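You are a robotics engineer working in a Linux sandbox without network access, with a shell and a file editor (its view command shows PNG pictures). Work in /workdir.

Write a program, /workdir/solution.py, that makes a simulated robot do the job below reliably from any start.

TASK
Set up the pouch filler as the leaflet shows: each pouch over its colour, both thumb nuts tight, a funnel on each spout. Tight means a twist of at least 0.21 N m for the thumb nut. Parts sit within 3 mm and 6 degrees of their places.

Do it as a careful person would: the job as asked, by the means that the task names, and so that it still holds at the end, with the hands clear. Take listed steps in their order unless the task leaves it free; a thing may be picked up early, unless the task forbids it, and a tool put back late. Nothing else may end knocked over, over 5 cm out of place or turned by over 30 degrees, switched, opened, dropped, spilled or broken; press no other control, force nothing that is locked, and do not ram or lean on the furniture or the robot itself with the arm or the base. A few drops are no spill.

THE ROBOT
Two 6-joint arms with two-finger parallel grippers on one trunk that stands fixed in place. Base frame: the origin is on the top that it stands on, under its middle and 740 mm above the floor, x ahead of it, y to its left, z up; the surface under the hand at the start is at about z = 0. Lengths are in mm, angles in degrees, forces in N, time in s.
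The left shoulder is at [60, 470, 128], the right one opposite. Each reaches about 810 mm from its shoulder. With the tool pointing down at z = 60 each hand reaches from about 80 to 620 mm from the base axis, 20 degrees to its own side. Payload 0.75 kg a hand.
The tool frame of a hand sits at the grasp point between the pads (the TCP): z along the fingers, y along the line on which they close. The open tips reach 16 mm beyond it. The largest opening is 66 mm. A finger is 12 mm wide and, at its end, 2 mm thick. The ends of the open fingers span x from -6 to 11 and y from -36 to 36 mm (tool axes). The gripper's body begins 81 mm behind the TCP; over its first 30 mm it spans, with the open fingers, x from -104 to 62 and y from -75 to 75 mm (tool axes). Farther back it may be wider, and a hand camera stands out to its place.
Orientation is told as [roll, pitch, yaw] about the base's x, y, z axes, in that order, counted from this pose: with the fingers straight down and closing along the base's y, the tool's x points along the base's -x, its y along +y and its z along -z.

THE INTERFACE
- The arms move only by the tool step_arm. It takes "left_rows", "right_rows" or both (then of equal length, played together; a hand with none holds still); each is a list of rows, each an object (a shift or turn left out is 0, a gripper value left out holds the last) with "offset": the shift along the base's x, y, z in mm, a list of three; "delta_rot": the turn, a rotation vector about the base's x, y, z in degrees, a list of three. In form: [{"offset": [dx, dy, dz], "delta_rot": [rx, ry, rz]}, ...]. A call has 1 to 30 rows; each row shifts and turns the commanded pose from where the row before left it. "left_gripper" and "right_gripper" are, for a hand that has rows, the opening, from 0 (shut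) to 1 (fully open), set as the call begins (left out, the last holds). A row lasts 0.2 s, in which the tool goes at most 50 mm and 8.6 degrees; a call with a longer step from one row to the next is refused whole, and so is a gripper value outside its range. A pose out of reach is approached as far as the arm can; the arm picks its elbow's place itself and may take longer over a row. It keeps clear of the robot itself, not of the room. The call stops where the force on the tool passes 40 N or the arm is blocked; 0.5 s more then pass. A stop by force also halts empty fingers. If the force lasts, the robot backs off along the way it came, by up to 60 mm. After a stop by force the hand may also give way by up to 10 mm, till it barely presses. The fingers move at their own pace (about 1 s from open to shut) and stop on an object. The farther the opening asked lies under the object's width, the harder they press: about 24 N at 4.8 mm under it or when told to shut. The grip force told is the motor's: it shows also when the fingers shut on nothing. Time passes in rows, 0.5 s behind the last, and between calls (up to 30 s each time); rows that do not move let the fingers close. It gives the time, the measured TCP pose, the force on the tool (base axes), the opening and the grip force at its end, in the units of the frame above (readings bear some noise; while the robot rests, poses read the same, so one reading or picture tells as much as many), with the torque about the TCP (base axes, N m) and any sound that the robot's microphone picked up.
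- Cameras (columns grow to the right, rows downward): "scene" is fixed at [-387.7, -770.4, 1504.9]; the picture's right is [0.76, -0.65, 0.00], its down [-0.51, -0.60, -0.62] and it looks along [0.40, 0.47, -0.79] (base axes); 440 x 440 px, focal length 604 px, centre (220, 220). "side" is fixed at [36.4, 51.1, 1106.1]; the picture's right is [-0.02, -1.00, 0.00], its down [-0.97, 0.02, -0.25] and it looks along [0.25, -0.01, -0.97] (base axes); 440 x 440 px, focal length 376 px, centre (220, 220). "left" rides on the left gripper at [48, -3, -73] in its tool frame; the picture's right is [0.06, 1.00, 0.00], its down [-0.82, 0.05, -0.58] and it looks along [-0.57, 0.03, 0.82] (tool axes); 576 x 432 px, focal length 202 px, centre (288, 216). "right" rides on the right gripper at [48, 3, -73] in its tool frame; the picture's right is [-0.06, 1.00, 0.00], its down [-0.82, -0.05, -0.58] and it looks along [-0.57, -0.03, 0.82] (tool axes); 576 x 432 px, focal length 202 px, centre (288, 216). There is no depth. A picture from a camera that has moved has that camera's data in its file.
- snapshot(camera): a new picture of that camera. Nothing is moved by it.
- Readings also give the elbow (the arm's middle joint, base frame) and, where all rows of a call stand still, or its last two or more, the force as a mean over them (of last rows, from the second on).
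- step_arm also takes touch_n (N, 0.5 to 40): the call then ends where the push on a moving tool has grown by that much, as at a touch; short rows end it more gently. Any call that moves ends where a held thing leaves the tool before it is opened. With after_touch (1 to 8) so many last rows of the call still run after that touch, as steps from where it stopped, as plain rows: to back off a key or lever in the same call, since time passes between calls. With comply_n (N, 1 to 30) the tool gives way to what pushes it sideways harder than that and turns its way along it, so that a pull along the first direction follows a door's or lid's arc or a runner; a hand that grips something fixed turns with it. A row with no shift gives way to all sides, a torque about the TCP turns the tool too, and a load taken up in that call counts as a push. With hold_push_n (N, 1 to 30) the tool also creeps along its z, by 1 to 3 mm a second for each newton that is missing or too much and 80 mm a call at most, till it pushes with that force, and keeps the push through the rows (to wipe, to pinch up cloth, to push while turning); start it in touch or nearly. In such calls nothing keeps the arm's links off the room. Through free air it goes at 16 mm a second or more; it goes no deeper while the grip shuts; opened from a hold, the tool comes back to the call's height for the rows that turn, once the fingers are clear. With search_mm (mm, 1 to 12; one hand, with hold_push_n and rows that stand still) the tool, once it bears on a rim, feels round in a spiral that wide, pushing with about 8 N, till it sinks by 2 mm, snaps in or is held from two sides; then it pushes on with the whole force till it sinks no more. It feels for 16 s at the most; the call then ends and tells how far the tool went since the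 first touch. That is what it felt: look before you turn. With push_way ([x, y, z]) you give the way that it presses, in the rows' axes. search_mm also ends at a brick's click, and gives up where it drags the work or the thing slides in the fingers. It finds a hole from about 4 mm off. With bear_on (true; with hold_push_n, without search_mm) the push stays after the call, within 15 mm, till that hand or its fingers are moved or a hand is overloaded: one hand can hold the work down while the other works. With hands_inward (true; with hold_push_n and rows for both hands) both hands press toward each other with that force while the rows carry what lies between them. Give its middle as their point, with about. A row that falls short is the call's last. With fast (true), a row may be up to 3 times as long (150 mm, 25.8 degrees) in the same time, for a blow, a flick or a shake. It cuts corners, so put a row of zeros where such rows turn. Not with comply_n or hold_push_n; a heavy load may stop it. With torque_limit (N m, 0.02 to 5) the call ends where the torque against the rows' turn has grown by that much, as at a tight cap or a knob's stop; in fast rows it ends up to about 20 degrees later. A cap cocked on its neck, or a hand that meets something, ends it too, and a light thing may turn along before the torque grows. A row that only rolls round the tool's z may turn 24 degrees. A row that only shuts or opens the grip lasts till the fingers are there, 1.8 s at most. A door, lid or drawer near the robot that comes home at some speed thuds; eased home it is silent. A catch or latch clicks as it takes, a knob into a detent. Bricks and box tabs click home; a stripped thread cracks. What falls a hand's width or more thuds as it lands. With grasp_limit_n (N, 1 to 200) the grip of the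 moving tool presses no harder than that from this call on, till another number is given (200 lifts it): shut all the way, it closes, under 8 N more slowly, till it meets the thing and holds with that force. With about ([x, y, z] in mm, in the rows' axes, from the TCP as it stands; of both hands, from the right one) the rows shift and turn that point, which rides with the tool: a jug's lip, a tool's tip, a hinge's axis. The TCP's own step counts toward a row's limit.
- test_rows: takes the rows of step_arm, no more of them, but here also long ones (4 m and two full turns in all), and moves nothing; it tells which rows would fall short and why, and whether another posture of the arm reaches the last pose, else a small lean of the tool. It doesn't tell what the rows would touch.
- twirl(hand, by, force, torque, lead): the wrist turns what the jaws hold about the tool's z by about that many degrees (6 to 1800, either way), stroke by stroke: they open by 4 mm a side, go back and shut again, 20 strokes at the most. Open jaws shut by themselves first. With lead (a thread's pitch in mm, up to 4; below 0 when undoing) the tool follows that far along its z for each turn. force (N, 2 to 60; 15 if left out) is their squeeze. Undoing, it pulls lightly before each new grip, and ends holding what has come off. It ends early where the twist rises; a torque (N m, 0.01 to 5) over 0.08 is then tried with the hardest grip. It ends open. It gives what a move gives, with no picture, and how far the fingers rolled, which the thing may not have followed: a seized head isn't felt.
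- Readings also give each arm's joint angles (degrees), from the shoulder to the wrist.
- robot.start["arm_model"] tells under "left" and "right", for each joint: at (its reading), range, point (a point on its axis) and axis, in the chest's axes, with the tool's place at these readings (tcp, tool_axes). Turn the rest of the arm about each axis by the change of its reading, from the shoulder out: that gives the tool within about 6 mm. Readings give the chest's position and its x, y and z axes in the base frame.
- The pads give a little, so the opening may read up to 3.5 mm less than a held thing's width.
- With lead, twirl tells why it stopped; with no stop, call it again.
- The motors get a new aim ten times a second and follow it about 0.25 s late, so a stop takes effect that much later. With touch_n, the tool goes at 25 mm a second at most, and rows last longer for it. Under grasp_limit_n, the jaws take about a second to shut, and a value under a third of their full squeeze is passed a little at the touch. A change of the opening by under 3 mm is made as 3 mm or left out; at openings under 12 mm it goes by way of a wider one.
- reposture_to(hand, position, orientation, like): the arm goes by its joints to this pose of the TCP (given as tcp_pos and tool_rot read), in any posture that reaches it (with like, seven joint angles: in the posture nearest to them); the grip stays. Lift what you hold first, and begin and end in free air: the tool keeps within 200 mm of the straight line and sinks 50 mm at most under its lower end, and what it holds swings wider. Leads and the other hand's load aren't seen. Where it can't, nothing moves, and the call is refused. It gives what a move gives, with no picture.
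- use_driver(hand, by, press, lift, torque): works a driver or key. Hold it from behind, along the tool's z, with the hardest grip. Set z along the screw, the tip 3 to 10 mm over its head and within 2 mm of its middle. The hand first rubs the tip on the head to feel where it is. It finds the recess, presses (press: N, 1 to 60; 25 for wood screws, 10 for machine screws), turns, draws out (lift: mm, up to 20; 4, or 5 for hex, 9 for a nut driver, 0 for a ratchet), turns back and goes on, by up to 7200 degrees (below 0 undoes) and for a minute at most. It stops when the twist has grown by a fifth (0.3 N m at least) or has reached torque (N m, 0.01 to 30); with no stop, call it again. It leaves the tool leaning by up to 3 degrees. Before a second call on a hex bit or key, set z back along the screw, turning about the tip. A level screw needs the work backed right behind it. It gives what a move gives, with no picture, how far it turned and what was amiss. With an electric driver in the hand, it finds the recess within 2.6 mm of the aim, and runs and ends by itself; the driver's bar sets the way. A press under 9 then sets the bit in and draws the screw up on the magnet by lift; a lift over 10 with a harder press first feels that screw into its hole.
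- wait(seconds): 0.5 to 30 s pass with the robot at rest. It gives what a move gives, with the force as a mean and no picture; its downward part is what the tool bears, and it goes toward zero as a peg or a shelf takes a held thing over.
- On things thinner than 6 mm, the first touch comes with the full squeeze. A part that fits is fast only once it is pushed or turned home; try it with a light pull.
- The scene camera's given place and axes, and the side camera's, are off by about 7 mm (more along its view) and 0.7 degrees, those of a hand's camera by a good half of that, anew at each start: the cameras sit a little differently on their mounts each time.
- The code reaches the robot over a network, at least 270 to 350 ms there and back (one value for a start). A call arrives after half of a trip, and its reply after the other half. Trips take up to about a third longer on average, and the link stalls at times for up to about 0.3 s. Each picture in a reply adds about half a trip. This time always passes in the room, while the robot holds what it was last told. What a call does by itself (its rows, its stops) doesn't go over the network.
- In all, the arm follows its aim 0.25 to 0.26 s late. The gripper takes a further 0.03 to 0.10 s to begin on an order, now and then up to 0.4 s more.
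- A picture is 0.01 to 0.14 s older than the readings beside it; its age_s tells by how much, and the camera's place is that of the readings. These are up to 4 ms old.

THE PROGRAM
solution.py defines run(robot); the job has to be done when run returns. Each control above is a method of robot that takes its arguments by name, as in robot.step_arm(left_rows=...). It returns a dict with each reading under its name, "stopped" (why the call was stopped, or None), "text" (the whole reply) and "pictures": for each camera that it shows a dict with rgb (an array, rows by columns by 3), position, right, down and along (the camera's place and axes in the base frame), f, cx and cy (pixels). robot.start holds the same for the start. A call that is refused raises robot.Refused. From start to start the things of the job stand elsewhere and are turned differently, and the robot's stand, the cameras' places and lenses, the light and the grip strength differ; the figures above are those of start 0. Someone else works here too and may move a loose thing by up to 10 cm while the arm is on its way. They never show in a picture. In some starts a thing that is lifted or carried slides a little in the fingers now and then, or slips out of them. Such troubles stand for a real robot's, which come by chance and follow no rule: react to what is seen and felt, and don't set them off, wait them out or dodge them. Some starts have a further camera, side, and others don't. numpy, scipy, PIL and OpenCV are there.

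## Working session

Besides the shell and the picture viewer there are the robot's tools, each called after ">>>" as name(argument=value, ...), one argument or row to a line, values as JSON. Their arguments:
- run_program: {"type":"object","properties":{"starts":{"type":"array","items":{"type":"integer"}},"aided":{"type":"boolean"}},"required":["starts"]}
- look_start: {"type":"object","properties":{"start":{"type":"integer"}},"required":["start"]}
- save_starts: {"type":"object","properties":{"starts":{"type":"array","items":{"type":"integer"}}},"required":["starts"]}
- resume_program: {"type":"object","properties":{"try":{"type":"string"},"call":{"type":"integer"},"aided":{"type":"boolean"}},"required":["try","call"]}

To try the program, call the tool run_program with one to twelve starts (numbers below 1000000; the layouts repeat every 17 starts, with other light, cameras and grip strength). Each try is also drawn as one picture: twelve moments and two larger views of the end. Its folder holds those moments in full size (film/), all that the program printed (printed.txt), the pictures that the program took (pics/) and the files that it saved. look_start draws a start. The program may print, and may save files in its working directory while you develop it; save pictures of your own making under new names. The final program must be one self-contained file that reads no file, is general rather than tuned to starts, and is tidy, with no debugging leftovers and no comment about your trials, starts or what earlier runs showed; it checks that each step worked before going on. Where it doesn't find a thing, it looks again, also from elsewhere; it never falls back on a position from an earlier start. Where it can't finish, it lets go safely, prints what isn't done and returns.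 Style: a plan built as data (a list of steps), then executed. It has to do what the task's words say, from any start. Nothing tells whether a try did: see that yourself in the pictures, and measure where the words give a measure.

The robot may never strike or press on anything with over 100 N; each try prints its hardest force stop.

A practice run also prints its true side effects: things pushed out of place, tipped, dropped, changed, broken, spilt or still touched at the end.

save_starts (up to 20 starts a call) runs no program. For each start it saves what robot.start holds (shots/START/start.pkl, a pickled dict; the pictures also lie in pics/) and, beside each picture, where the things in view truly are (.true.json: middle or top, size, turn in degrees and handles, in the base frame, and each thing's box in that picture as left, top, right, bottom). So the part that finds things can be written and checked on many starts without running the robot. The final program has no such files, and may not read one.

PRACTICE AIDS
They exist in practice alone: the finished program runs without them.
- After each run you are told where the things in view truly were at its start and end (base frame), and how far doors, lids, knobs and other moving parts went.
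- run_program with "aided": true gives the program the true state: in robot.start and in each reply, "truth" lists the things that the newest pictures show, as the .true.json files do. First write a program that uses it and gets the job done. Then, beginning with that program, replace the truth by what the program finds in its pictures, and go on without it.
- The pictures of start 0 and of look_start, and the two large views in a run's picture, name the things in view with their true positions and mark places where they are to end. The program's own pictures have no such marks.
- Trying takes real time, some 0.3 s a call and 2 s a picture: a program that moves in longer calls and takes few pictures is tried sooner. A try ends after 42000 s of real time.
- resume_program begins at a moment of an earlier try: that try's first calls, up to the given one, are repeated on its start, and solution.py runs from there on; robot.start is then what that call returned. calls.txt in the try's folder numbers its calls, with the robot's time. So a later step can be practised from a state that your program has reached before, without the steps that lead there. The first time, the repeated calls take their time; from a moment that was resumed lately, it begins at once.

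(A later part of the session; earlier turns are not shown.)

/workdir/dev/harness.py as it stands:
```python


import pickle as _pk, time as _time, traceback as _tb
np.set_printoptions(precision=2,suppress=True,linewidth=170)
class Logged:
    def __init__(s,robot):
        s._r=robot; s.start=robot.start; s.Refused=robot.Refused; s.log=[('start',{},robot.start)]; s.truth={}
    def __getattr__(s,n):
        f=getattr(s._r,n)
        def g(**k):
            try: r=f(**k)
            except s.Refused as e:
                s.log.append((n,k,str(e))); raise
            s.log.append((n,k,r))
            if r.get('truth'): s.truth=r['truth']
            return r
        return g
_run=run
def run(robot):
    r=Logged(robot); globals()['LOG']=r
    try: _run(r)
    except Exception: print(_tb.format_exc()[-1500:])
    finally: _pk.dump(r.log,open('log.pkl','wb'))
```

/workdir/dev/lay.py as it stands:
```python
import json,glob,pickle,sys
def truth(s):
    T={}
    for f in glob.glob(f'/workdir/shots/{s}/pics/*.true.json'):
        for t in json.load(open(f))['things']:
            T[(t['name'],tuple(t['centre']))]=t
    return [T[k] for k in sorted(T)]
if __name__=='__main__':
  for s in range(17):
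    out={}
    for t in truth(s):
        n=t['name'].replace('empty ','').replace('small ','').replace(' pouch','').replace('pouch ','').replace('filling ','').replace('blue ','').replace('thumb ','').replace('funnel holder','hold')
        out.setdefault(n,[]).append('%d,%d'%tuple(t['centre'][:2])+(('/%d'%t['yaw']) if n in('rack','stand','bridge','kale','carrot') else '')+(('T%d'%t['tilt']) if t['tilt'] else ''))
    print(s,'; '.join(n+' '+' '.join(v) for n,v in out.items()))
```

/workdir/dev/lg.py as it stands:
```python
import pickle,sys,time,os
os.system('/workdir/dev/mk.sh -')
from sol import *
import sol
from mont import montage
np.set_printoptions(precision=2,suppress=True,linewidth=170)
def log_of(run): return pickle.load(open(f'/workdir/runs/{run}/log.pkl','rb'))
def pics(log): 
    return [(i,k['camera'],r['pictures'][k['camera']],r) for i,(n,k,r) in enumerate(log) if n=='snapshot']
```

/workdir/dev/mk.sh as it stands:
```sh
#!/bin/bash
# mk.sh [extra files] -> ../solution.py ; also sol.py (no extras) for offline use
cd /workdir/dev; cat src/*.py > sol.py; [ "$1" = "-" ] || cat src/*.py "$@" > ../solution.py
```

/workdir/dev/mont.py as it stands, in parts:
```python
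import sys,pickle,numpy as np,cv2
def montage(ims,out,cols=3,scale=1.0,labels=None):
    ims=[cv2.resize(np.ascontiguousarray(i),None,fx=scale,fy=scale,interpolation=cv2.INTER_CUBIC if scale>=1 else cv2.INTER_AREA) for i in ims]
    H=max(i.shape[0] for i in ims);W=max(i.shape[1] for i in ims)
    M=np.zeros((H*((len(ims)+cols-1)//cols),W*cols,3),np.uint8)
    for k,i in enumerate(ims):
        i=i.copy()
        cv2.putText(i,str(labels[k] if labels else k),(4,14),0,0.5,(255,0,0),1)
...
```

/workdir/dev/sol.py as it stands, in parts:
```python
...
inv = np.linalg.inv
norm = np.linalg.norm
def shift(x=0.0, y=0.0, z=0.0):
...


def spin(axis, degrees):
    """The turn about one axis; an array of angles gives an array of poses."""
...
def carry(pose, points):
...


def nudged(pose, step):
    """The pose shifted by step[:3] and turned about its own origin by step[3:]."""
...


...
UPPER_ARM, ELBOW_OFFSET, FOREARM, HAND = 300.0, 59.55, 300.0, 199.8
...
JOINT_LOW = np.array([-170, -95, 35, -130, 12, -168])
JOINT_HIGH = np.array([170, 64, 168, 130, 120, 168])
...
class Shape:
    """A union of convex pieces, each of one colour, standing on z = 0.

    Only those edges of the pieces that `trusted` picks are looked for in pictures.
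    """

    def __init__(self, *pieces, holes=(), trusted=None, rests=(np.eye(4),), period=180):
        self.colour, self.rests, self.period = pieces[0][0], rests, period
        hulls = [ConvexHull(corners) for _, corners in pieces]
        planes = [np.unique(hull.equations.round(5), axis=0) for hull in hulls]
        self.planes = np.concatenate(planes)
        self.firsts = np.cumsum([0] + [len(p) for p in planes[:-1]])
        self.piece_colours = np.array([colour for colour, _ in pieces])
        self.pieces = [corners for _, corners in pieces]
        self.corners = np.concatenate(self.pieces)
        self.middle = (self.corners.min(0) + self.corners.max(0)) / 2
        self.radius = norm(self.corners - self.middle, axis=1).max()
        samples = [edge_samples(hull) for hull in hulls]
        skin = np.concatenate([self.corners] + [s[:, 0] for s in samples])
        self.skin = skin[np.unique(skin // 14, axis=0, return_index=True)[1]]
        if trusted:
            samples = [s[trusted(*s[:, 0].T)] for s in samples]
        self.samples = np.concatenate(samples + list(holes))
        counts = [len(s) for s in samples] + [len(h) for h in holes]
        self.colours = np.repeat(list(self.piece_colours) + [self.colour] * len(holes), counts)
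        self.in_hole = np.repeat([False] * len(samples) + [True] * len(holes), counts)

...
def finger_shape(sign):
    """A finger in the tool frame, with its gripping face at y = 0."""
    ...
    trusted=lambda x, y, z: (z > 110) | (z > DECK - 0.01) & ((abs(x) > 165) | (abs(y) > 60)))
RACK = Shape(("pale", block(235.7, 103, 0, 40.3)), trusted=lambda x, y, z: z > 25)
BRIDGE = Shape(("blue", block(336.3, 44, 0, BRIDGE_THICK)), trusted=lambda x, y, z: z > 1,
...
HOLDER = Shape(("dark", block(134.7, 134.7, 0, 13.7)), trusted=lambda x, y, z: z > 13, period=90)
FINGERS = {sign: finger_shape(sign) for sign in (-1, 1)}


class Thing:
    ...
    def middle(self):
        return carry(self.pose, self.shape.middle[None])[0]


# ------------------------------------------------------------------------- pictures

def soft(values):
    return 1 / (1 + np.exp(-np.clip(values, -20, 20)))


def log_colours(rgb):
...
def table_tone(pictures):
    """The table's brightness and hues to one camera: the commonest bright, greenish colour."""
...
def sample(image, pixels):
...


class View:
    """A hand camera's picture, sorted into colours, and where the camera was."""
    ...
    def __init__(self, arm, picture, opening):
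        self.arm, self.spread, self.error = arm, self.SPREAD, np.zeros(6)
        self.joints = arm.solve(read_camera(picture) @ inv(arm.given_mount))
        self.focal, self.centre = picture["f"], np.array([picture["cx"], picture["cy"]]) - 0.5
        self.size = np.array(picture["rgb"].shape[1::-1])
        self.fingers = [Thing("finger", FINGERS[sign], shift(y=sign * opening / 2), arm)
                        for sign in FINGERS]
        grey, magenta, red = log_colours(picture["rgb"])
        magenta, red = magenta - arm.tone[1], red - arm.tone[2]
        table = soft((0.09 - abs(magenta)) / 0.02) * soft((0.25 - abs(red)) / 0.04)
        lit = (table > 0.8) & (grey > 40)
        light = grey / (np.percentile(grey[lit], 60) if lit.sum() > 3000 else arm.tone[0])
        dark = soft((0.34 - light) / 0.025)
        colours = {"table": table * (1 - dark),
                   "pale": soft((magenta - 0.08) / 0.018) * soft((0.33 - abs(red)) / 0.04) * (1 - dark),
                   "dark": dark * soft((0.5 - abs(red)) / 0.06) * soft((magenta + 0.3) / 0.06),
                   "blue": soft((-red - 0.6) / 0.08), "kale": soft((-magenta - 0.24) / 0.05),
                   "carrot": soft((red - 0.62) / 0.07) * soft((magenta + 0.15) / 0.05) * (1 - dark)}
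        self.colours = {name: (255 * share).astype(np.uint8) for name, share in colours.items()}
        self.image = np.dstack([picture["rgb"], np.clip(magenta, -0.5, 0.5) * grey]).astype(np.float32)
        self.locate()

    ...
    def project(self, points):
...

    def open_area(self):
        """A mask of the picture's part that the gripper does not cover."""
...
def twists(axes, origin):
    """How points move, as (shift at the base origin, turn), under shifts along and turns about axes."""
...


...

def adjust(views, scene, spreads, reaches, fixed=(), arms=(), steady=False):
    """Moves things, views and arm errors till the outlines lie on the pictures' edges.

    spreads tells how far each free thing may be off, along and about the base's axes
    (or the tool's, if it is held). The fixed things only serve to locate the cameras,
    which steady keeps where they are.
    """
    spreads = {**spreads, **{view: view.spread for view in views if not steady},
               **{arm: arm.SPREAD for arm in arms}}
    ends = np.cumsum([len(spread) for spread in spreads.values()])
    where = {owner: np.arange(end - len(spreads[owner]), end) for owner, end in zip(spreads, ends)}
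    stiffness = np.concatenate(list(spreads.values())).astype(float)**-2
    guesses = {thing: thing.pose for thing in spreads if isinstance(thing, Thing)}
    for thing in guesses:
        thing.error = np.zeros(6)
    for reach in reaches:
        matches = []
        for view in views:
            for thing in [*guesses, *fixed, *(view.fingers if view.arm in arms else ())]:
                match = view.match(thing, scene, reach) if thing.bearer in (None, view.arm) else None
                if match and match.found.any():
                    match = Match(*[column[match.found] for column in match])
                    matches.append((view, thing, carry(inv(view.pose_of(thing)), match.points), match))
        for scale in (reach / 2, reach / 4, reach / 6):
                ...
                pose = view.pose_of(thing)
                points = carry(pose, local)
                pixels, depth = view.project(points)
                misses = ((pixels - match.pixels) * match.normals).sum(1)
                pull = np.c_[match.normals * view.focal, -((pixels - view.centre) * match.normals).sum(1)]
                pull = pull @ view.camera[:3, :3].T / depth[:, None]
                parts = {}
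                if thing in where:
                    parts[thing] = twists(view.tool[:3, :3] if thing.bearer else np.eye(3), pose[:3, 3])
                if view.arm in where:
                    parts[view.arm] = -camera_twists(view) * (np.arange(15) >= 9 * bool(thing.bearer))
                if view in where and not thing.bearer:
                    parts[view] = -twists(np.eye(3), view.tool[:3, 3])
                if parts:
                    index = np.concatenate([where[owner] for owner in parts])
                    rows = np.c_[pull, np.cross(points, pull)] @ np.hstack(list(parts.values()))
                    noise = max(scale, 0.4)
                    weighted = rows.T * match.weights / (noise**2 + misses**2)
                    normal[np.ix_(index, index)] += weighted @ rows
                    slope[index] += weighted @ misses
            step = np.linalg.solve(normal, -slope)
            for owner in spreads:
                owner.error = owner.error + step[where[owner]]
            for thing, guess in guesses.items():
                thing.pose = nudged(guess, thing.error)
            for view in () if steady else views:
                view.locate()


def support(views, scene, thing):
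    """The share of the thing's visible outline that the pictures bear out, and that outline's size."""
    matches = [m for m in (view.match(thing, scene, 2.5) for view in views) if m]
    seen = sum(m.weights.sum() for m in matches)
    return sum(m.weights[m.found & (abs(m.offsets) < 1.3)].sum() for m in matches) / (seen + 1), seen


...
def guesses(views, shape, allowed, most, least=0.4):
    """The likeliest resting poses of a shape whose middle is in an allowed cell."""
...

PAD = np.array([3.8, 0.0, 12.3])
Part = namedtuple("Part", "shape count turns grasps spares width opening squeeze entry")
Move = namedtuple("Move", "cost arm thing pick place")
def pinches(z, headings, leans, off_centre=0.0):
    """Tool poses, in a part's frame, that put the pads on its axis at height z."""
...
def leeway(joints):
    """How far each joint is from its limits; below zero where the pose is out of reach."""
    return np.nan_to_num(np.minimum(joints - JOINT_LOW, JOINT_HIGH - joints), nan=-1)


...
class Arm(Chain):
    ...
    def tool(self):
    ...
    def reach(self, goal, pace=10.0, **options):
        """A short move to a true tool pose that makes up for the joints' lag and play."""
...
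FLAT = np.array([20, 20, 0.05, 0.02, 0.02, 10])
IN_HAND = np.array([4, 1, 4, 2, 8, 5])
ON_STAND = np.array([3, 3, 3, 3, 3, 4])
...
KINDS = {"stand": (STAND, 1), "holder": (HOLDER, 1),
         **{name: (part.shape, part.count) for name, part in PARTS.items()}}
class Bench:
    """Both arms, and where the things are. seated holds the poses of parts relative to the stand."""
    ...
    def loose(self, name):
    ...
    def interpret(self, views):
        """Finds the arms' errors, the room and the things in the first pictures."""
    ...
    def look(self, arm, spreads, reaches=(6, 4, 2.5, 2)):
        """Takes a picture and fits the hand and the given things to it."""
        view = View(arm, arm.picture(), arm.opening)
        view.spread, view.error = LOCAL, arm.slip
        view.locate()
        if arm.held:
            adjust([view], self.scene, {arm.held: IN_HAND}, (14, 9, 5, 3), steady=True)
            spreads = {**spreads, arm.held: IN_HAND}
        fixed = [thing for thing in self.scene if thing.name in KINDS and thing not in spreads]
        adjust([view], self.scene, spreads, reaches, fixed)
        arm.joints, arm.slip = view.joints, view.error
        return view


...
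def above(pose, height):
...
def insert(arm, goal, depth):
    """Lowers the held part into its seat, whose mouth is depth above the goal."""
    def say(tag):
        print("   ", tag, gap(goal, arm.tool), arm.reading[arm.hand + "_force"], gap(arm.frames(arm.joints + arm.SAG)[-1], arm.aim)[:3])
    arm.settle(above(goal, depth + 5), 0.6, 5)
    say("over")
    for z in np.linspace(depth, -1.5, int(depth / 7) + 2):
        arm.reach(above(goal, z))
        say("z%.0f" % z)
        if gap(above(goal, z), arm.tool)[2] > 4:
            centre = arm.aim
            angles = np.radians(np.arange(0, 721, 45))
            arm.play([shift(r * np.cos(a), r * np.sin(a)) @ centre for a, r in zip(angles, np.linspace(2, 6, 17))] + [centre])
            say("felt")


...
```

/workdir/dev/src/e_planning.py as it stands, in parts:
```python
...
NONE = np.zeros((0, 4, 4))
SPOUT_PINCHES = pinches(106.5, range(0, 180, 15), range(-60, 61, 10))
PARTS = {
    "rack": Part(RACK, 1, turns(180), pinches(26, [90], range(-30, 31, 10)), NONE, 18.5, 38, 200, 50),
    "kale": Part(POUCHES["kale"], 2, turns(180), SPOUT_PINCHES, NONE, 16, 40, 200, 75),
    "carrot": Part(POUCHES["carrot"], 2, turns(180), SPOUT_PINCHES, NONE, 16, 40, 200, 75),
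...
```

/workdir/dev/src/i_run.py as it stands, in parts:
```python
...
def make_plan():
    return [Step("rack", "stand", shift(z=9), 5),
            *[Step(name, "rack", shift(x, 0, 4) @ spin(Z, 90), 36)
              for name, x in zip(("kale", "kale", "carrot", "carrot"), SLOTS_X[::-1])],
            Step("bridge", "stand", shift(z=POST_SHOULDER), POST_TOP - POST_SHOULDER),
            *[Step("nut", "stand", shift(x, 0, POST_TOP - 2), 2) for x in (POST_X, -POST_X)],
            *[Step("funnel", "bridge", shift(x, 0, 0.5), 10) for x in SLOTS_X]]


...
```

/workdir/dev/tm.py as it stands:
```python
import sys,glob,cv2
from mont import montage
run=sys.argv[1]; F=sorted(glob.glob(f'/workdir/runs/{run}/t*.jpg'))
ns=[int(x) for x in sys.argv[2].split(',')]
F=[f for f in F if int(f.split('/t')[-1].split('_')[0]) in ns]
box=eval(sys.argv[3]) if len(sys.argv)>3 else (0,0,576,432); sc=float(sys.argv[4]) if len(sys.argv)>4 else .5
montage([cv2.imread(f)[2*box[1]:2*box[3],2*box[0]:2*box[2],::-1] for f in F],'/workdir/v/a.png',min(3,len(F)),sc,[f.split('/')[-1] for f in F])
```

View /workdir/v/a.png

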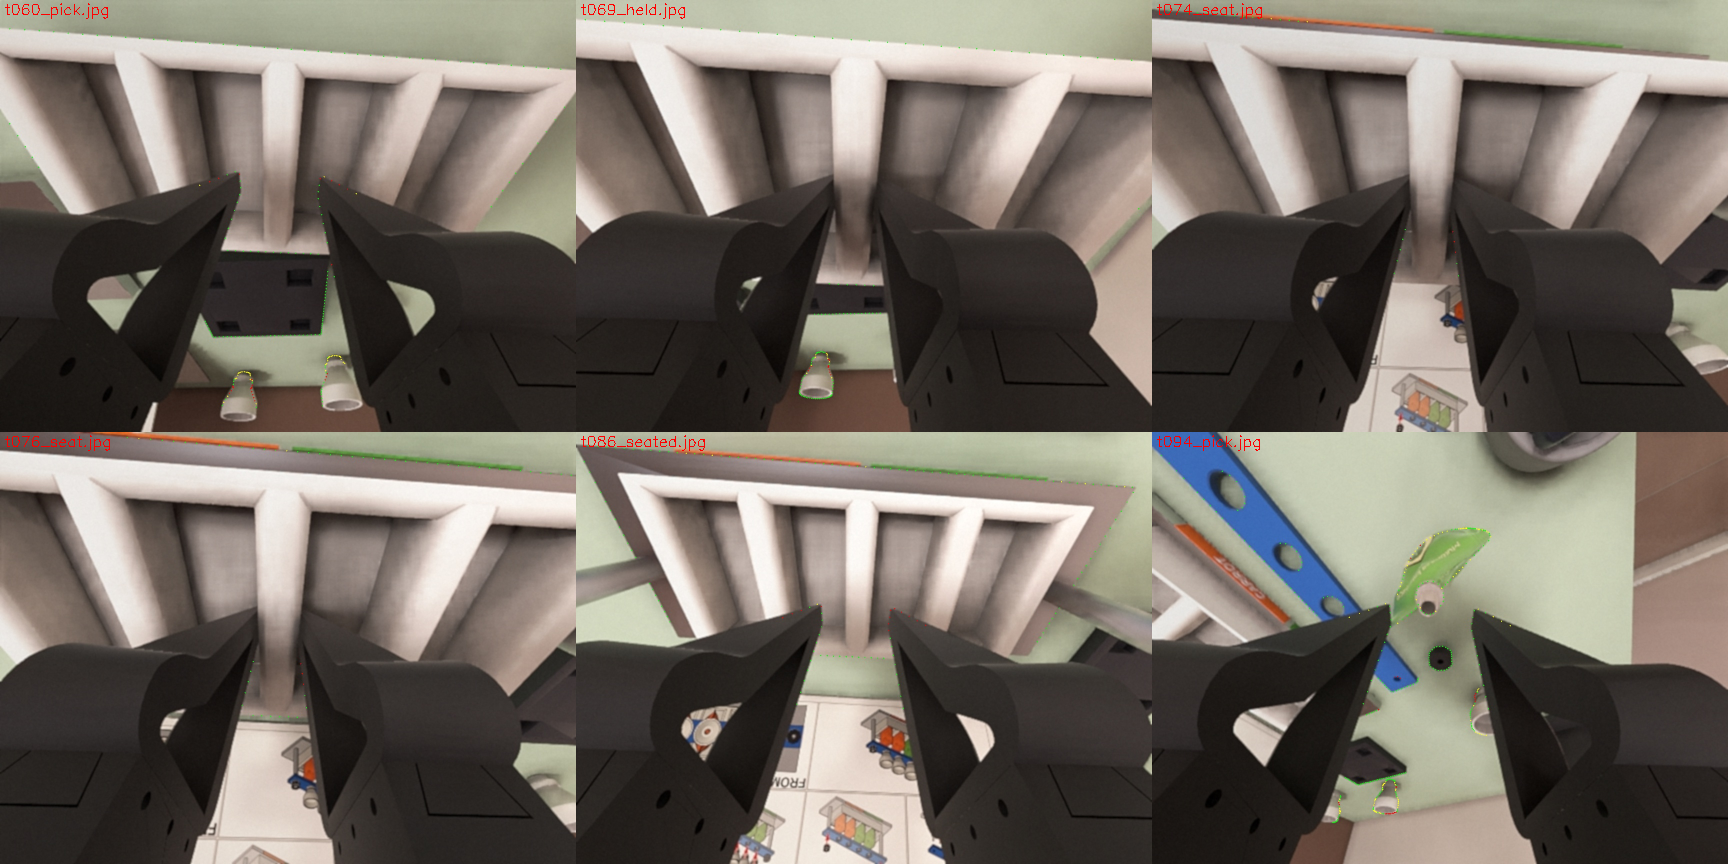

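```bash
cd /workdir/dev; sed -i 's/SPOUT_PINCHES, NONE, 16, 40/SPOUT_PINCHES, NONE, 9.5, 36/; s/pinches(106.5, range/pinches(108, range/' src/e_planning.py; sed -i 's/shift(z=9), 5)/shift(z=8), 6)/' src/i_run.py; ./mk.sh tracing.py harness.py
```

```text
(no output)
```

>>> run_program(
  starts=[0],
  aided=true,
)

```text
start 0: the program ran to its end; ended at 273 s after 152 calls; force stops 0; side effects: pf pouch1 is still touched; picture: runs/011_start0/film.png
truly, at the start (base frame, mm): filling stand middle [368.0, 49.0, 71.0], turned -89.0 degrees; pouch rack middle [294.0, 376.0, 20.0], turned -96.0 degrees; blue bridge middle [245.0, 27.0, 5.0], turned -89.0 degrees; empty kale pouch middle [123.0, 65.0, 60.0], turned 15.0 degrees; small funnel middle [459.0, 458.0, 28.0], turned 87.0 degrees; empty kale pouch middle [454.0, -312.0, 60.0], turned -89.0 degrees; small funnel middle [671.0, 289.0, 28.0], turned -48.0 degrees; empty carrot pouch middle [150.0, -306.0, 60.0], turned 144.0 degrees; small funnel middle [146.0, 266.0, 28.0], turned -176.0 degrees; empty carrot pouch middle [335.0, -225.0, 60.0], turned -176.0 degrees; small funnel middle [618.0, 440.0, 28.0], turned -162.0 degrees; thumb nut middle [171.0, 170.0, 10.0], turned -46.0 degrees; thumb nut middle [477.0, 207.0, 10.0], turned 76.0 degrees; leaflet middle [611.0, 10.0, 133.0], turned -90.0 degrees; funnel holder middle [448.0, 345.0, 7.0], turned -90.0 degrees; pusher middle [398.0, -405.0, 39.0], turned -90.0 degrees
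truly, at the end (base frame, mm): filling stand middle [368.0, 49.0, 71.0], turned -89.0 degrees; pouch rack middle [369.0, 49.0, 28.0], turned -89.0 degrees; blue bridge middle [245.0, 27.0, 5.0], turned -89.0 degrees; empty kale pouch middle [370.0, 134.0, 72.0], turned 165.0 degrees; small funnel middle [459.0, 458.0, 28.0], turned 87.0 degrees; empty kale pouch middle [454.0, -312.0, 115.0], turned -80.0 degrees; small funnel middle [671.0, 289.0, 28.0], turned -48.0 degrees; empty carrot pouch middle [150.0, -306.0, 60.0], turned 144.0 degrees; small funnel middle [146.0, 266.0, 28.0], turned -176.0 degrees; empty carrot pouch middle [335.0, -225.0, 60.0], turned -176.0 degrees; small funnel middle [618.0, 440.0, 28.0], turned -162.0 degrees; thumb nut middle [171.0, 170.0, 10.0], turned -46.0 degrees; thumb nut middle [477.0, 207.0, 10.0], turned 76.0 degrees; beaker middle [488.0, -415.0, 50.0], turned -90.0 degrees; pusher middle [398.0, -405.0, 39.0], turned -90.0 degrees; auger middle [288.0, -410.0, 49.0], turned -90.0 degrees
1]
  gripped [-0.27  0.27 -0.29  0.05  0.01  0.37] 8.6 [-0.24  1.35  0.02  0.17  0.05  0.26] 24.1
 110 held  kale s0.47/41 e[ -1.5   6.6 -14. ] y17.1 t2.0/2 slip [ 0.4 -0.7  1.8  0.2  0.1  0. ]
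  in hand [ -7.57   0.38  14.13   0.67   2.02 -18.69] 8.6
 116 seat  kale s0.46/37 e[-16.4  -7.3 -14.5] y17.1 t7.5/2 rack s0.00/0 e[-5.2 -1.8  0.6] y0.5 t0.3/0 slip [ 0.9  2.6 -2.6 -0.5  0.4 -0. ]
  in hand [-8.86  0.01 -2.47 -0.35 -6.18 -0.06] base [0. 0. 0. 0. 0. 0.]
 119 seat  kale s0.53/38 e[-11.   -5.7 -13.5] y17.4 t5.2/5 rack s0.00/0 e[-5.2 -1.8  0.6] y0.5 t0.3/0 slip [ 2.6  0.4  0.9  0.1  0.3 -0. ]
  in hand [ 7.18 -1.31  0.92  0.99  4.79  0.5 ] base [0. 0. 0. 0. 0. 0.]
    over [-1.65  0.36 41.92 -0.29  0.16  0.08] [-2.2, 2.1, -0.9] [ 2.62  0.67 -4.53]
    z36 [ 1.63  0.08 35.95  0.15 -0.06 -0.01] [-1.2, -0.6, 1.4] [ 1.44  1.61 -6.58]
    z30 [ 0.09 -0.4  27.58  0.23  0.09  0.29] [2.5, -3.2, 0.7] [-1.88  0.84  5.07]
    z24 [-0.15 -0.19 22.68  0.09 -0.01 -0.18] [3.1, -3.2, 0.6] [0.05 2.65 5.87]
    z17 [ 0.11 -0.16 18.78 -0.05 -0.1   0.12] [2.5, -2.8, 0.8] [-0.04  2.8   4.76]
    z11 [-0.15 -0.52 13.17 -0.48  0.09 -0.35] [0.5, -0.6, 1.9] [ 0.56  2.45 -6.85]
    z5 [ 0.5   0.42  4.57 -0.01 -0.14  0.35] [0.6, -0.6, 0.9] [-1.14  1.07 -6.61]
    z-2 [-0.43  0.56 -1.43  0.06 -0.12  0.09] [0.9, -0.9, 1.2] [-1.46  0.08 -6.82]
 137 seated  kale s0.36/17 e[-9.   5.5 -2.2] y11.2 t4.6/0 slip [ 1.8  1.2 -0.6 -0.1  0.3 -0.2]
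  result [ 0.18  2.15 -1.5  -4.5  -1.14 -5.4 ]
STEP kale right 0.8 call 138
 141 pick  kale s0.67/70 e[-4.3 -2.3 -0.8] y-0.6 t0.0/0 slip [ 0.   0.1  0.  -0.1  0.  -0. ]
 143 pick  kale s0.61/71 e[-4.1 -2.3 -0.8] y-0.9 t0.0/0 slip [-0.  -0.   0.2 -0.2 -0.1  0. ]
  gripped [-0.7   0.06 -1.09 -0.07  0.27 -0.09] 8.8 [-0.5   0.16 -0.99 -0.07  0.27 -0.09] 24.2
 152 held  kale s0.08/63 e[-7.6  4.9 -1.7] y-3.2 t7.1/1 slip [0. 0. 0. 0. 0. 0.]
  in hand [ 0.86  0.3  -0.15 -0.11 -5.85 -7.97] 8.8
Traceback (most recent call last):
  File "solution.py", line 1281, in run
    try: _run(r)
         ~~~~^^^
  File "solution.py", line 1231, in run
    seat(bench, move, step)
    ~~~~^^^^^^^^^^^^^^^^^^^
  File "solution.py", line 1170, in seat
    bench.travel(arm, arm.joints_at(above(nearest_goal(thing, target(), move.place), part.entry)))
                      ~~~~~~~~~~~~~^^^^^^^^^^^^^^^^^^^^^^^^^^^^^^^^^^^^^^^^^^^^^^^^^^^^^^^^^^^^^^
  File "solution.py", line 891, in joints_at
    raise Trouble("a pose is out of reach")
<run_path>.Trouble: a pose is out of reach
```

```bash
cd /workdir/dev; grep -A4 "STEP kale left" ../runs/011_start0/printed.txt; ls ../runs/011_start0/*.jpg | xargs -n1 basename | tr '\n' ' '; python3 tm.py 011_start0 110,116,119,137,143,152 "(100,0,480,300)" 0.75
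```

```text
STEP kale left 0.0 call 93
 97 pick  kale s0.69/58 e[-5.1 -2.6 -0.6] y-1.0 t0.0/0 slip [ 0.2 -0.8  1.   0.2 -0.1 -0. ]
 100 pick  kale s0.75/61 e[-5.3 -2.3 -0.6] y-0.6 t0.0/0 slip [-0.1 -0.6  0.8  0.2 -0.1 -0.1]
  gripped [-0.27  0.27 -0.29  0.05  0.01  0.37] 8.6 [-0.24  1.35  0.02  0.17  0.05  0.26] 24.1
 110 held  kale s0.47/41 e[ -1.5   6.6 -14. ] y17.1 t2.0/2 slip [ 0.4 -0.7  1.8  0.2  0.1  0. ]
t057_pick.jpg t059_pick.jpg t069_held.jpg t075_seat.jpg t078_seat.jpg t092_seated.jpg t097_pick.jpg t100_pick.jpg t110_held.jpg t116_seat.jpg t119_seat.jpg t137_seated.jpg t141_pick.jpg t143_pick.jpg t152_held.jpg 
```

View /workdir/v/a.png

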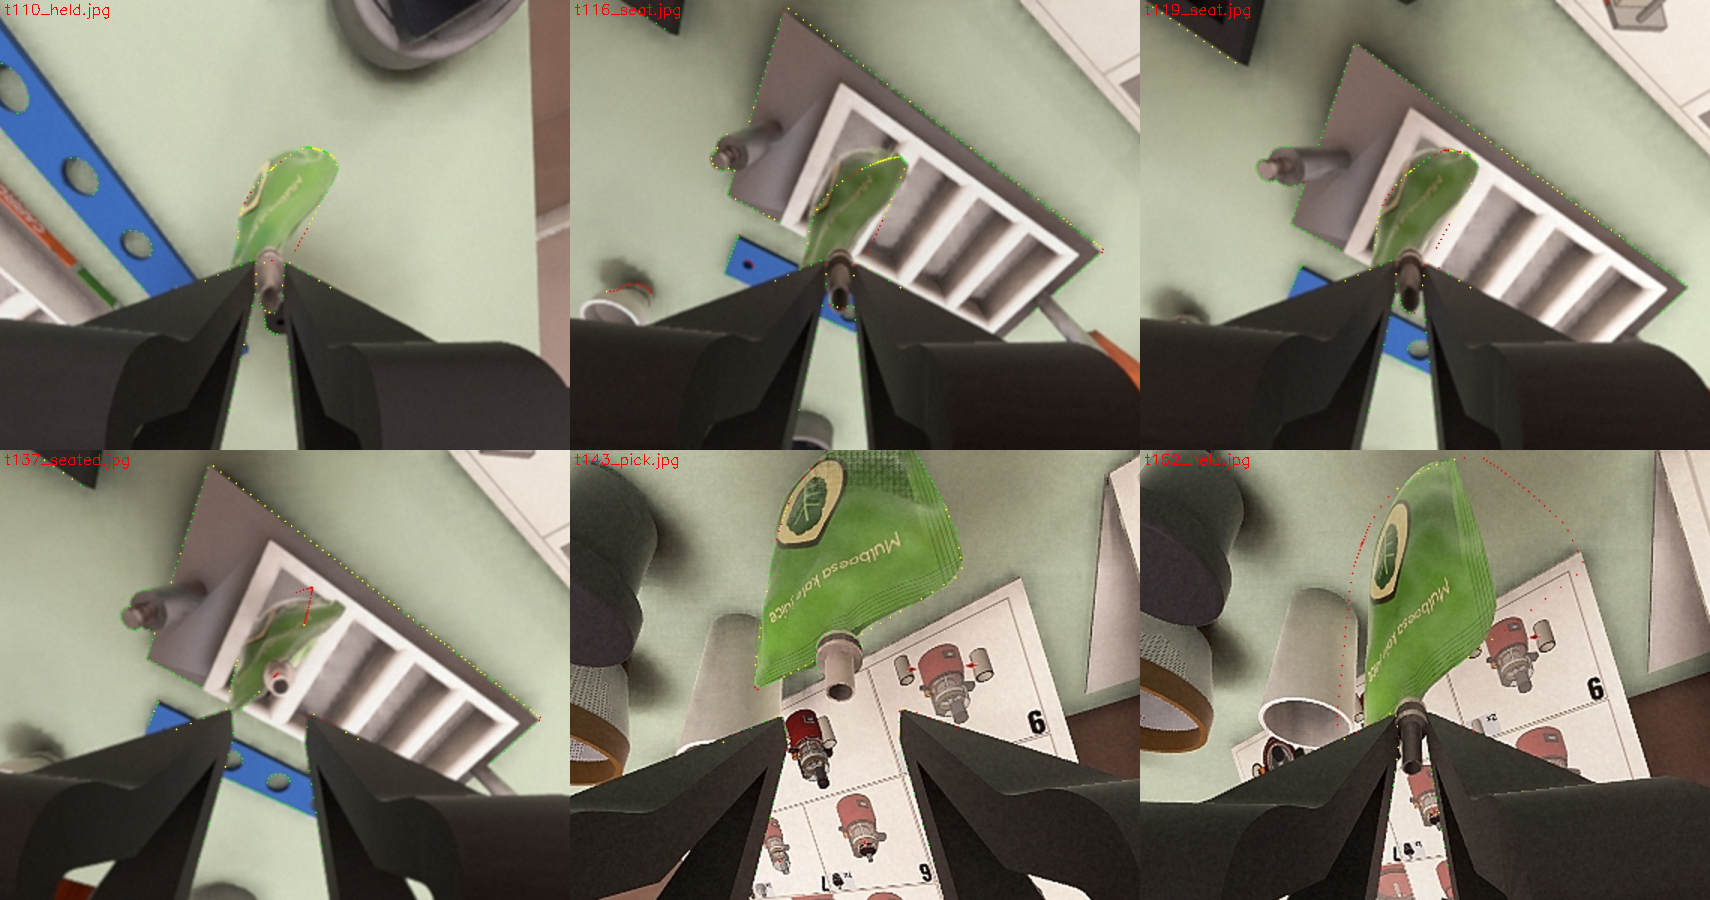

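```bash
cd /workdir/dev; cat > br.py <<'E'
from lg import *
class R:
    def __init__(s,L): s.start=L[0][2]
def surveyed(run):
    f='/tmp/sv_%s.pkl'%run; L=log_of(run); b=Bench(R(L)); V=[]
    for a in b.arms:
        P=[p[2] for p in pics(L) if p[1]==a.hand][:12]; a.tone=table_tone(P); V+=[View(a,p,66) for p in P]
    b.interpret(V); return b,V,L
if __name__=='__main__':
  for run in ('008_start0','008_start2','008_start13'):
    b,V,L=surveyed(run)
    for name,pts in (('rack',[(x,y,40.3) for x in np.linspace(-110,110,20) for y in(-49.5,49.5)]),('stand',[(x,y,14) for x in np.linspace(-110,110,20) for y in(-58,58)]+[(x,y,14) for x in(-130,130) for y in range(-50,50,10)])):
        t=b.loose(name)[0]; out=[]
        for v in V:
            p,d=v.project(carry(t.pose,np.array(pts))); ok=(d>20)&(d<350)&(p>3).all(1)&(p<(570,400)).all(1)
            ok[ok]=v.open_area()[p[ok,1].astype(int),p[ok,0].astype(int)]>0
            if ok.sum()>8:
                g=v.image[...,:3].mean(2); ref=np.percentile(g[v.colours['table']>200],60); x=sample(g,p[ok][None])[0]/ref
                out.append('%.2f-%.2f'%tuple(np.percentile(x,[25,85])))
        print(run,name,int(ref),*out)
E
python3 br.py
```

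```text
008_start0 rack 176 1.27-1.34 1.15-1.29 1.44-1.48 1.36-1.38 0.93-1.29 0.95-1.06 0.91-0.99 1.19-1.23 1.28-1.30
008_start0 stand 173 0.51-0.57 0.59-0.69 0.55-0.59 0.49-0.54 0.51-0.54 0.63-0.82 0.60-0.67 0.60-0.70 0.56-0.66 0.47-0.50 0.55-0.59 0.66-0.75
008_start2 rack 156 1.39-1.43 1.28-1.45 1.36-1.41 1.22-1.39 0.93-1.04 1.00-1.17 1.29-1.32 1.39-1.42
008_start2 stand 152 0.57-0.61 0.64-0.69 0.44-0.50 0.47-0.51 0.47-0.54 0.53-0.79 0.64-0.65 0.54-0.66 0.51-0.63 0.47-0.50 0.52-0.59 0.65-0.75
008_start13 rack 172 1.42-1.46 1.43-1.50 1.49-1.52 1.41-1.45 1.11-1.27 1.10-1.29 1.35-1.36 1.42-1.46 1.22-1.29 1.38-1.46
008_start13 stand 172 0.48-0.53 0.55-0.62 0.47-0.54 0.50-0.54 0.48-0.55 0.61-0.83 0.64-0.65 0.55-0.64 0.64-0.72 0.53-0.54 0.59-0.70 0.49-0.51 0.54-0.64 0.70-0.76
```

```bash
cd /workdir/dev; cat > ed.py <<'E'
def sub(f,*pairs):
    p='/workdir/dev/'+(f if f.endswith('.py') else 'src/'+[x for x in __import__('os').listdir('/workdir/dev/src') if x.startswith(f+'_')][0]); s=open(p).read()
    for a,b in zip(pairs[::2],pairs[1::2]):
        assert s.count(a)==1,(s.count(a),a)
        s=s.replace(a,b)
    open(p,'w').write(s)
E
python3 - <<'E'
from ed import sub
sub('b','''    Only those edges of the pieces that `trusted` picks are looked for in pictures.
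''','''    Only those edges of the pieces that `trusted` picks are looked for in pictures. rests are
    the poses in which it may lie about; turned by period about z, it looks the same.
''','''        self.colour, self.rests, self.period = pieces[0][0], rests, period
''','''        self.colour, self.rests, self.period = pieces[0][0].replace("white", "pale"), rests, period
''','RACK = Shape(("pale"','RACK = Shape(("white"',
'''FINGERS = {sign: finger_shape(sign) for sign in (-1, 1)}
''','''FINGERS = {sign: finger_shape(sign) for sign in (-1, 1)}
PAD = np.array([3.8, 0.0, 12.3])
''','''        return carry(self.pose, self.shape.middle[None])[0]
''','''        return carry(self.pose, self.shape.middle[None])[0]

    @property
    def pivot(self):
        """The frame in which its pose is in doubt: upright at its origin, or along it at the pads."""
        if self.bearer:
            return shift(*PAD) @ spin(Y, np.degrees(np.arctan2(self.pose[0, 2], self.pose[2, 2])))
        return shift(*self.pose[:3, 3])
''')
sub('c','''        self.colours = {name:''','''        colours["white"] = colours["pale"] * soft((light - 0.87) / 0.03)
        self.colours = {name:''',
'''def adjust(views, scene, spreads, reaches, fixed=(), arms=(), steady=False):''','''def adjust(views, scene, spreads, reaches, fixed=(), arms=(), steady=False, offset=0.0):''',
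'''    spreads tells how far each free thing may be off, along and about the base's axes
    (or the tool's, if it is held). The fixed things only serve to locate the cameras,
    which steady keeps where they are.
''','''    spreads tells how far each free thing may be off, along and about its pivot's axes, and
    the search begins offset spreads away. The fixed things only serve to locate the
    cameras, which steady keeps where they are.
''','''    guesses = {thing: thing.pose for thing in spreads if isinstance(thing, Thing)}
    for thing in guesses:
        thing.error = np.zeros(6)
''','''    guesses = {thing: (thing.pivot, thing.pose) for thing in spreads if isinstance(thing, Thing)}

    def place_things():
        for free, (pivot, guess) in guesses.items():
            free.pose = pivot @ nudged(np.eye(4), free.error) @ inv(pivot) @ guess

    for thing in guesses:
        thing.error = offset * spreads[thing]
    place_things()
''','''                    parts[thing] = twists(view.tool[:3, :3] if thing.bearer else np.eye(3), pose[:3, 3])
''','''                    pivot = (view.tool if thing.bearer else np.eye(4)) @ guesses[thing][0]
                    parts[thing] = twists(pivot[:3, :3], pivot[:3, 3] + pivot[:3, :3] @ thing.error[:3])
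''','''            for thing, guess in guesses.items():
                thing.pose = nudged(guess, thing.error)
''','''            place_things()
''','''    matches = [m for m in (view.match(thing, scene, 2.5) for view in views) if m]
    seen = sum(m.weights.sum() for m in matches)
    return sum(m.weights[m.found & (abs(m.offsets) < 1.3)].sum() for m in matches) / (seen + 1), seen
''','''    met = seen = 0.0
    for view in views:
        match = view.match(thing, scene, 2.5)
        if match:
            near = np.maximum(view.focal / view.project(match.points)[1], 1.3)
            met += match.weights[match.found & (abs(match.offsets) < near)].sum()
            seen += match.weights.sum()
    return met / (seen + 1), seen


def refit(views, scene, thing, spread, good=0.7, tries=16):
    """Fits one thing from ever other first guesses till its support is good; gives the best support."""
    guess, random, results = thing.pose, np.random.default_rng(0), []
    for attempt in range(tries):
        thing.pose = guess
        adjust(views, scene, {thing: spread}, (12, 7, 4, 2.5), steady=True,
               offset=random.uniform(-2, 2, 6) * (attempt > 0))
        share, size = support(views, scene, thing)
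        results.append((share - 0.01 * norm(thing.error / spread), size, thing.pose))
        if share > good or size < 5 and not attempt:
            break
    share, size, thing.pose = max(results, key=lambda result: result[0])
    return share, size
''')
sub('e','PAD = np.array([3.8, 0.0, 12.3])\n','',
'pinches(108, range(0, 180, 15), range(-60, 61, 10))','pinches(108, range(50, 131, 10), range(-60, 1, 10))',
'''    """How far each joint is from its limits; below zero where the pose is out of reach."""
    return np.nan_to_num(np.minimum(joints - JOINT_LOW, JOINT_HIGH - joints), nan=-1)
''','''    """How far the joints are from their limits and the wrist from the waist's axis; below 0 is too near."""
    lean, bend = np.radians(joints[..., 1:2]), np.radians(joints[..., 2:3])
    wrist = UPPER_ARM * np.sin(lean) + ELBOW_OFFSET * np.cos(lean) + FOREARM * np.sin(lean + bend)
    limits = np.minimum(joints - JOINT_LOW, JOINT_HIGH - joints)
    return np.nan_to_num(np.concatenate([limits, (wrist - 100) / 5], -1), nan=-1)
''')
sub('g','IN_HAND = np.array([4, 1, 4, 2, 8, 5])','IN_HAND = np.array([3, 0.7, 3, 1.5, 6, 8])',
'''            adjust([view], self.scene, {arm.held: IN_HAND}, (14, 9, 5, 3), steady=True)
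            spreads = {**spreads, arm.held: IN_HAND}
        fixed = [thing for thing in self.scene if thing.name in KINDS and thing not in spreads]
''','''            refit([view], self.scene, arm.held, IN_HAND)
        fixed = [thing for thing in self.scene
                 if thing.name in KINDS and thing not in spreads and not thing.bearer]
''')
sub('h','''    for z in np.linspace(depth, -1.5, int(depth / 7) + 2):
        arm.reach(above(goal, z))
        say("z%.0f" % z)
''','''    for z in np.linspace(depth, -1.5, int(depth / 9) + 2):
        arm.reach(above(goal, z))
        if z < 0 or z == depth: say("z%.0f" % z)
''')
E
./mk.sh tracing.py harness.py; python3 pl.py "range(0,17,2)" | grep -o "^[0-9]* \|kale[^|]*\|carrot[^|]*" | tr '\n' ' ' | sed 's/ \([0-9][0-9]*\)  /\n\1 /g'
```

```text
0  kale L0.0  kale R0.8  carrot R0.3  carrot R0.1 
2 kale L0.3  kale R0.3  carrot R0.1  carrot R0.0 
4 kale R0.7  kale R0.2  carrot R0.1  carrot R0.1 
6 kale R0.9  kale R0.5  carrot R0.2  carrot R0.0 
8 kale R0.6  kale R0.3  carrot R0.1  carrot R0.0 
10 kale L0.0  kale R0.4  carrot R0.1  carrot R0.0 
12 kale R0.7  kale R0.2  carrot R0.1  carrot R0.0 
14 kale R0.9  kale R0.4  carrot R0.1  carrot R0.0 
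16 kale R0.9  kale R0.4  carrot R0.1  carrot R0.0  
```

>>> run_program(
  starts=[0],
  aided=true,
)

```text
start 0: the program ran to its end; ended at 258 s after 142 calls; force stops 0; side effects: pf pouch1 is still touched; picture: runs/012_start0/film.png
truly, at the start (base frame, mm): filling stand middle [368.0, 49.0, 71.0], turned -89.0 degrees; pouch rack middle [294.0, 376.0, 20.0], turned -96.0 degrees; blue bridge middle [245.0, 27.0, 5.0], turned -89.0 degrees; empty kale pouch middle [123.0, 65.0, 60.0], turned 15.0 degrees; small funnel middle [459.0, 458.0, 28.0], turned 87.0 degrees; empty kale pouch middle [454.0, -312.0, 60.0], turned -89.0 degrees; small funnel middle [671.0, 289.0, 28.0], turned -48.0 degrees; empty carrot pouch middle [150.0, -306.0, 60.0], turned 144.0 degrees; small funnel middle [146.0, 266.0, 28.0], turned -176.0 degrees; empty carrot pouch middle [335.0, -225.0, 60.0], turned -176.0 degrees; small funnel middle [618.0, 440.0, 28.0], turned -162.0 degrees; thumb nut middle [171.0, 170.0, 10.0], turned -46.0 degrees; thumb nut middle [477.0, 207.0, 10.0], turned 76.0 degrees; leaflet middle [611.0, 10.0, 133.0], turned -90.0 degrees; funnel holder middle [448.0, 345.0, 7.0], turned -90.0 degrees; pusher middle [398.0, -405.0, 39.0], turned -90.0 degrees
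truly, at the end (base frame, mm): filling stand middle [368.0, 49.0, 71.0], turned -89.0 degrees; pouch rack middle [368.0, 48.0, 28.0], turned -89.0 degrees; blue bridge middle [245.0, 27.0, 5.0], turned -89.0 degrees; empty kale pouch middle [368.0, 134.0, 72.0], turned 168.0 degrees; small funnel middle [459.0, 458.0, 28.0], turned 87.0 degrees; empty kale pouch middle [453.0, -312.0, 116.0], turned -82.0 degrees; small funnel middle [671.0, 289.0, 28.0], turned -48.0 degrees; empty carrot pouch middle [150.0, -306.0, 60.0], turned 144.0 degrees; small funnel middle [146.0, 266.0, 28.0], turned -176.0 degrees; empty carrot pouch middle [335.0, -225.0, 60.0], turned -176.0 degrees; small funnel middle [618.0, 440.0, 28.0], turned -162.0 degrees; thumb nut middle [171.0, 170.0, 10.0], turned -46.0 degrees; thumb nut middle [477.0, 207.0, 10.0], turned 76.0 degrees; beaker middle [488.0, -415.0, 50.0], turned -90.0 degrees; pusher middle [398.0, -405.0, 39.0], turned -90.0 degrees; auger middle [288.0, -410.0, 49.0], turned -90.0 degrees
.8] [-0.66  1.22 -5.46]
 87 seated  rack s0.99/93 e[-4.2 -1.2  0.4] y0.5 t0.1/0 slip [-0.9  0.1  0.3  0.1 -0.1 -0. ]
  result [-0.64 -0.59  0.11 -0.03 -0.03 -0.01]
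STEP kale left 0.0 call 88
 90 pick  kale s0.77/58 e[-5.3 -2.3 -0.7] y-0.9 t0.0/0 slip [-0.1 -0.6  0.5  0.1 -0.3 -0.1]
 92 pick  kale s0.80/63 e[-4.9 -2.5 -0.3] y-0.8 t0.0/0 slip [ 0.5 -0.7  0.8  0.2 -0.1 -0. ]
  gripped [-0.71  0.15  0.44  0.18 -0.01  0.1 ] 8.8 [-1.03  0.25  0.07  0.19  0.3   0.02] 23.8
 101 held  kale s0.46/47 e[-6.4  2.6  0.3] y16.7 t2.8/2 slip [ 0.1 -0.1  0.6  0.  -0.2 -0.1]
  in hand [ -2.66   6.31  -0.77  -2.72  -1.1  -17.29] 8.8
 107 seat  kale s0.52/40 e[-9.8 -7.7 -0.8] y17.3 t6.8/5 rack s0.99/68 e[-4.6 -1.   0.4] y0.2 t0.1/0 slip [ 1.9  0.5  0.2  0.   0.2 -0.4]
  in hand [-11.82  -2.97   0.32   1.83  -6.17  -0.9 ] base [-0.42  0.23  0.01 -0.   -0.   -0.28]
 109 seat  kale s0.45/44 e[-7.3 -5.2 -1.5] y16.4 t4.4/8 rack s0.98/59 e[-3.5 -1.   0.4] y0.5 t0.1/0 slip [ 2.4  0.5  0.9  0.1  0.2 -0. ]
  in hand [ 7.76 -0.95  1.85  0.46  4.55  0.83] base [ 1.08 -0.05  0.    0.    0.    0.36]
    over [ 0.46 -0.57 41.07 -0.16 -0.08  0.02] [-0.2, 0.3, 0.0] [ 1.96  1.75 -6.87]
    z36 [-0.25  0.14 36.17  0.01  0.03  0.05] [-0.3, -0.4, 0.9] [ 2.23  1.79 -6.66]
    z-2 [ 0.58 -0.04 -0.24 -0.17 -0.01 -0.03] [-0.7, 0.2, 5.0] [-0.64  0.85 -8.27]
 126 seated  kale s0.32/23 e[-7.1  0.9  0.3] y5.1 t1.2/0 slip [ 2.2  0.1  0.7  0.1  0.3 -0. ]
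  result [-1.93  3.56  0.93  0.98  0.74 -8.41]
STEP kale right 0.8 call 127
 130 pick  kale s0.76/70 e[-4.  -1.9 -0.5] y-1.0 t0.0/0 slip [-0.   0.   0.8 -0.   0.   0. ]
 132 pick  kale s0.75/72 e[-4.  -2.  -0.6] y-0.6 t0.0/0 slip [ 0.   0.   0.6 -0.2 -0.1 -0. ]
  gripped [-0.48  0.43 -0.9   0.29  0.09  0.34] 8.6 [ 0.22  0.04 -0.7   0.19 -0.08  0.44] 24.1
 142 held  kale s0.48/53 e[ 8.7 -9.7 -4. ] y14.6 t6.9/1 slip [0. 0. 0. 0. 0. 0.]
  in hand [-17.38   1.13  13.42 -10.98  -7.06 -19.63] 8.6
Traceback (most recent call last):
  File "solution.py", line 1319, in run
    try: _run(r)
         ~~~~^^^
  File "solution.py", line 1269, in run
    seat(bench, move, step)
    ~~~~^^^^^^^^^^^^^^^^^^^
  File "solution.py", line 1208, in seat
    bench.travel(arm, arm.joints_at(above(nearest_goal(thing, target(), move.place), part.entry)))
                      ~~~~~~~~~~~~~^^^^^^^^^^^^^^^^^^^^^^^^^^^^^^^^^^^^^^^^^^^^^^^^^^^^^^^^^^^^^^
  File "solution.py", line 929, in joints_at
    raise Trouble("a pose is out of reach")
<run_path>.Trouble: a pose is out of reach
```

```bash
cd /workdir/dev; python3 tm.py 012_start0 92,101,109,126,132,142 "(100,0,480,300)" 0.75
```

```text
(no output)
```

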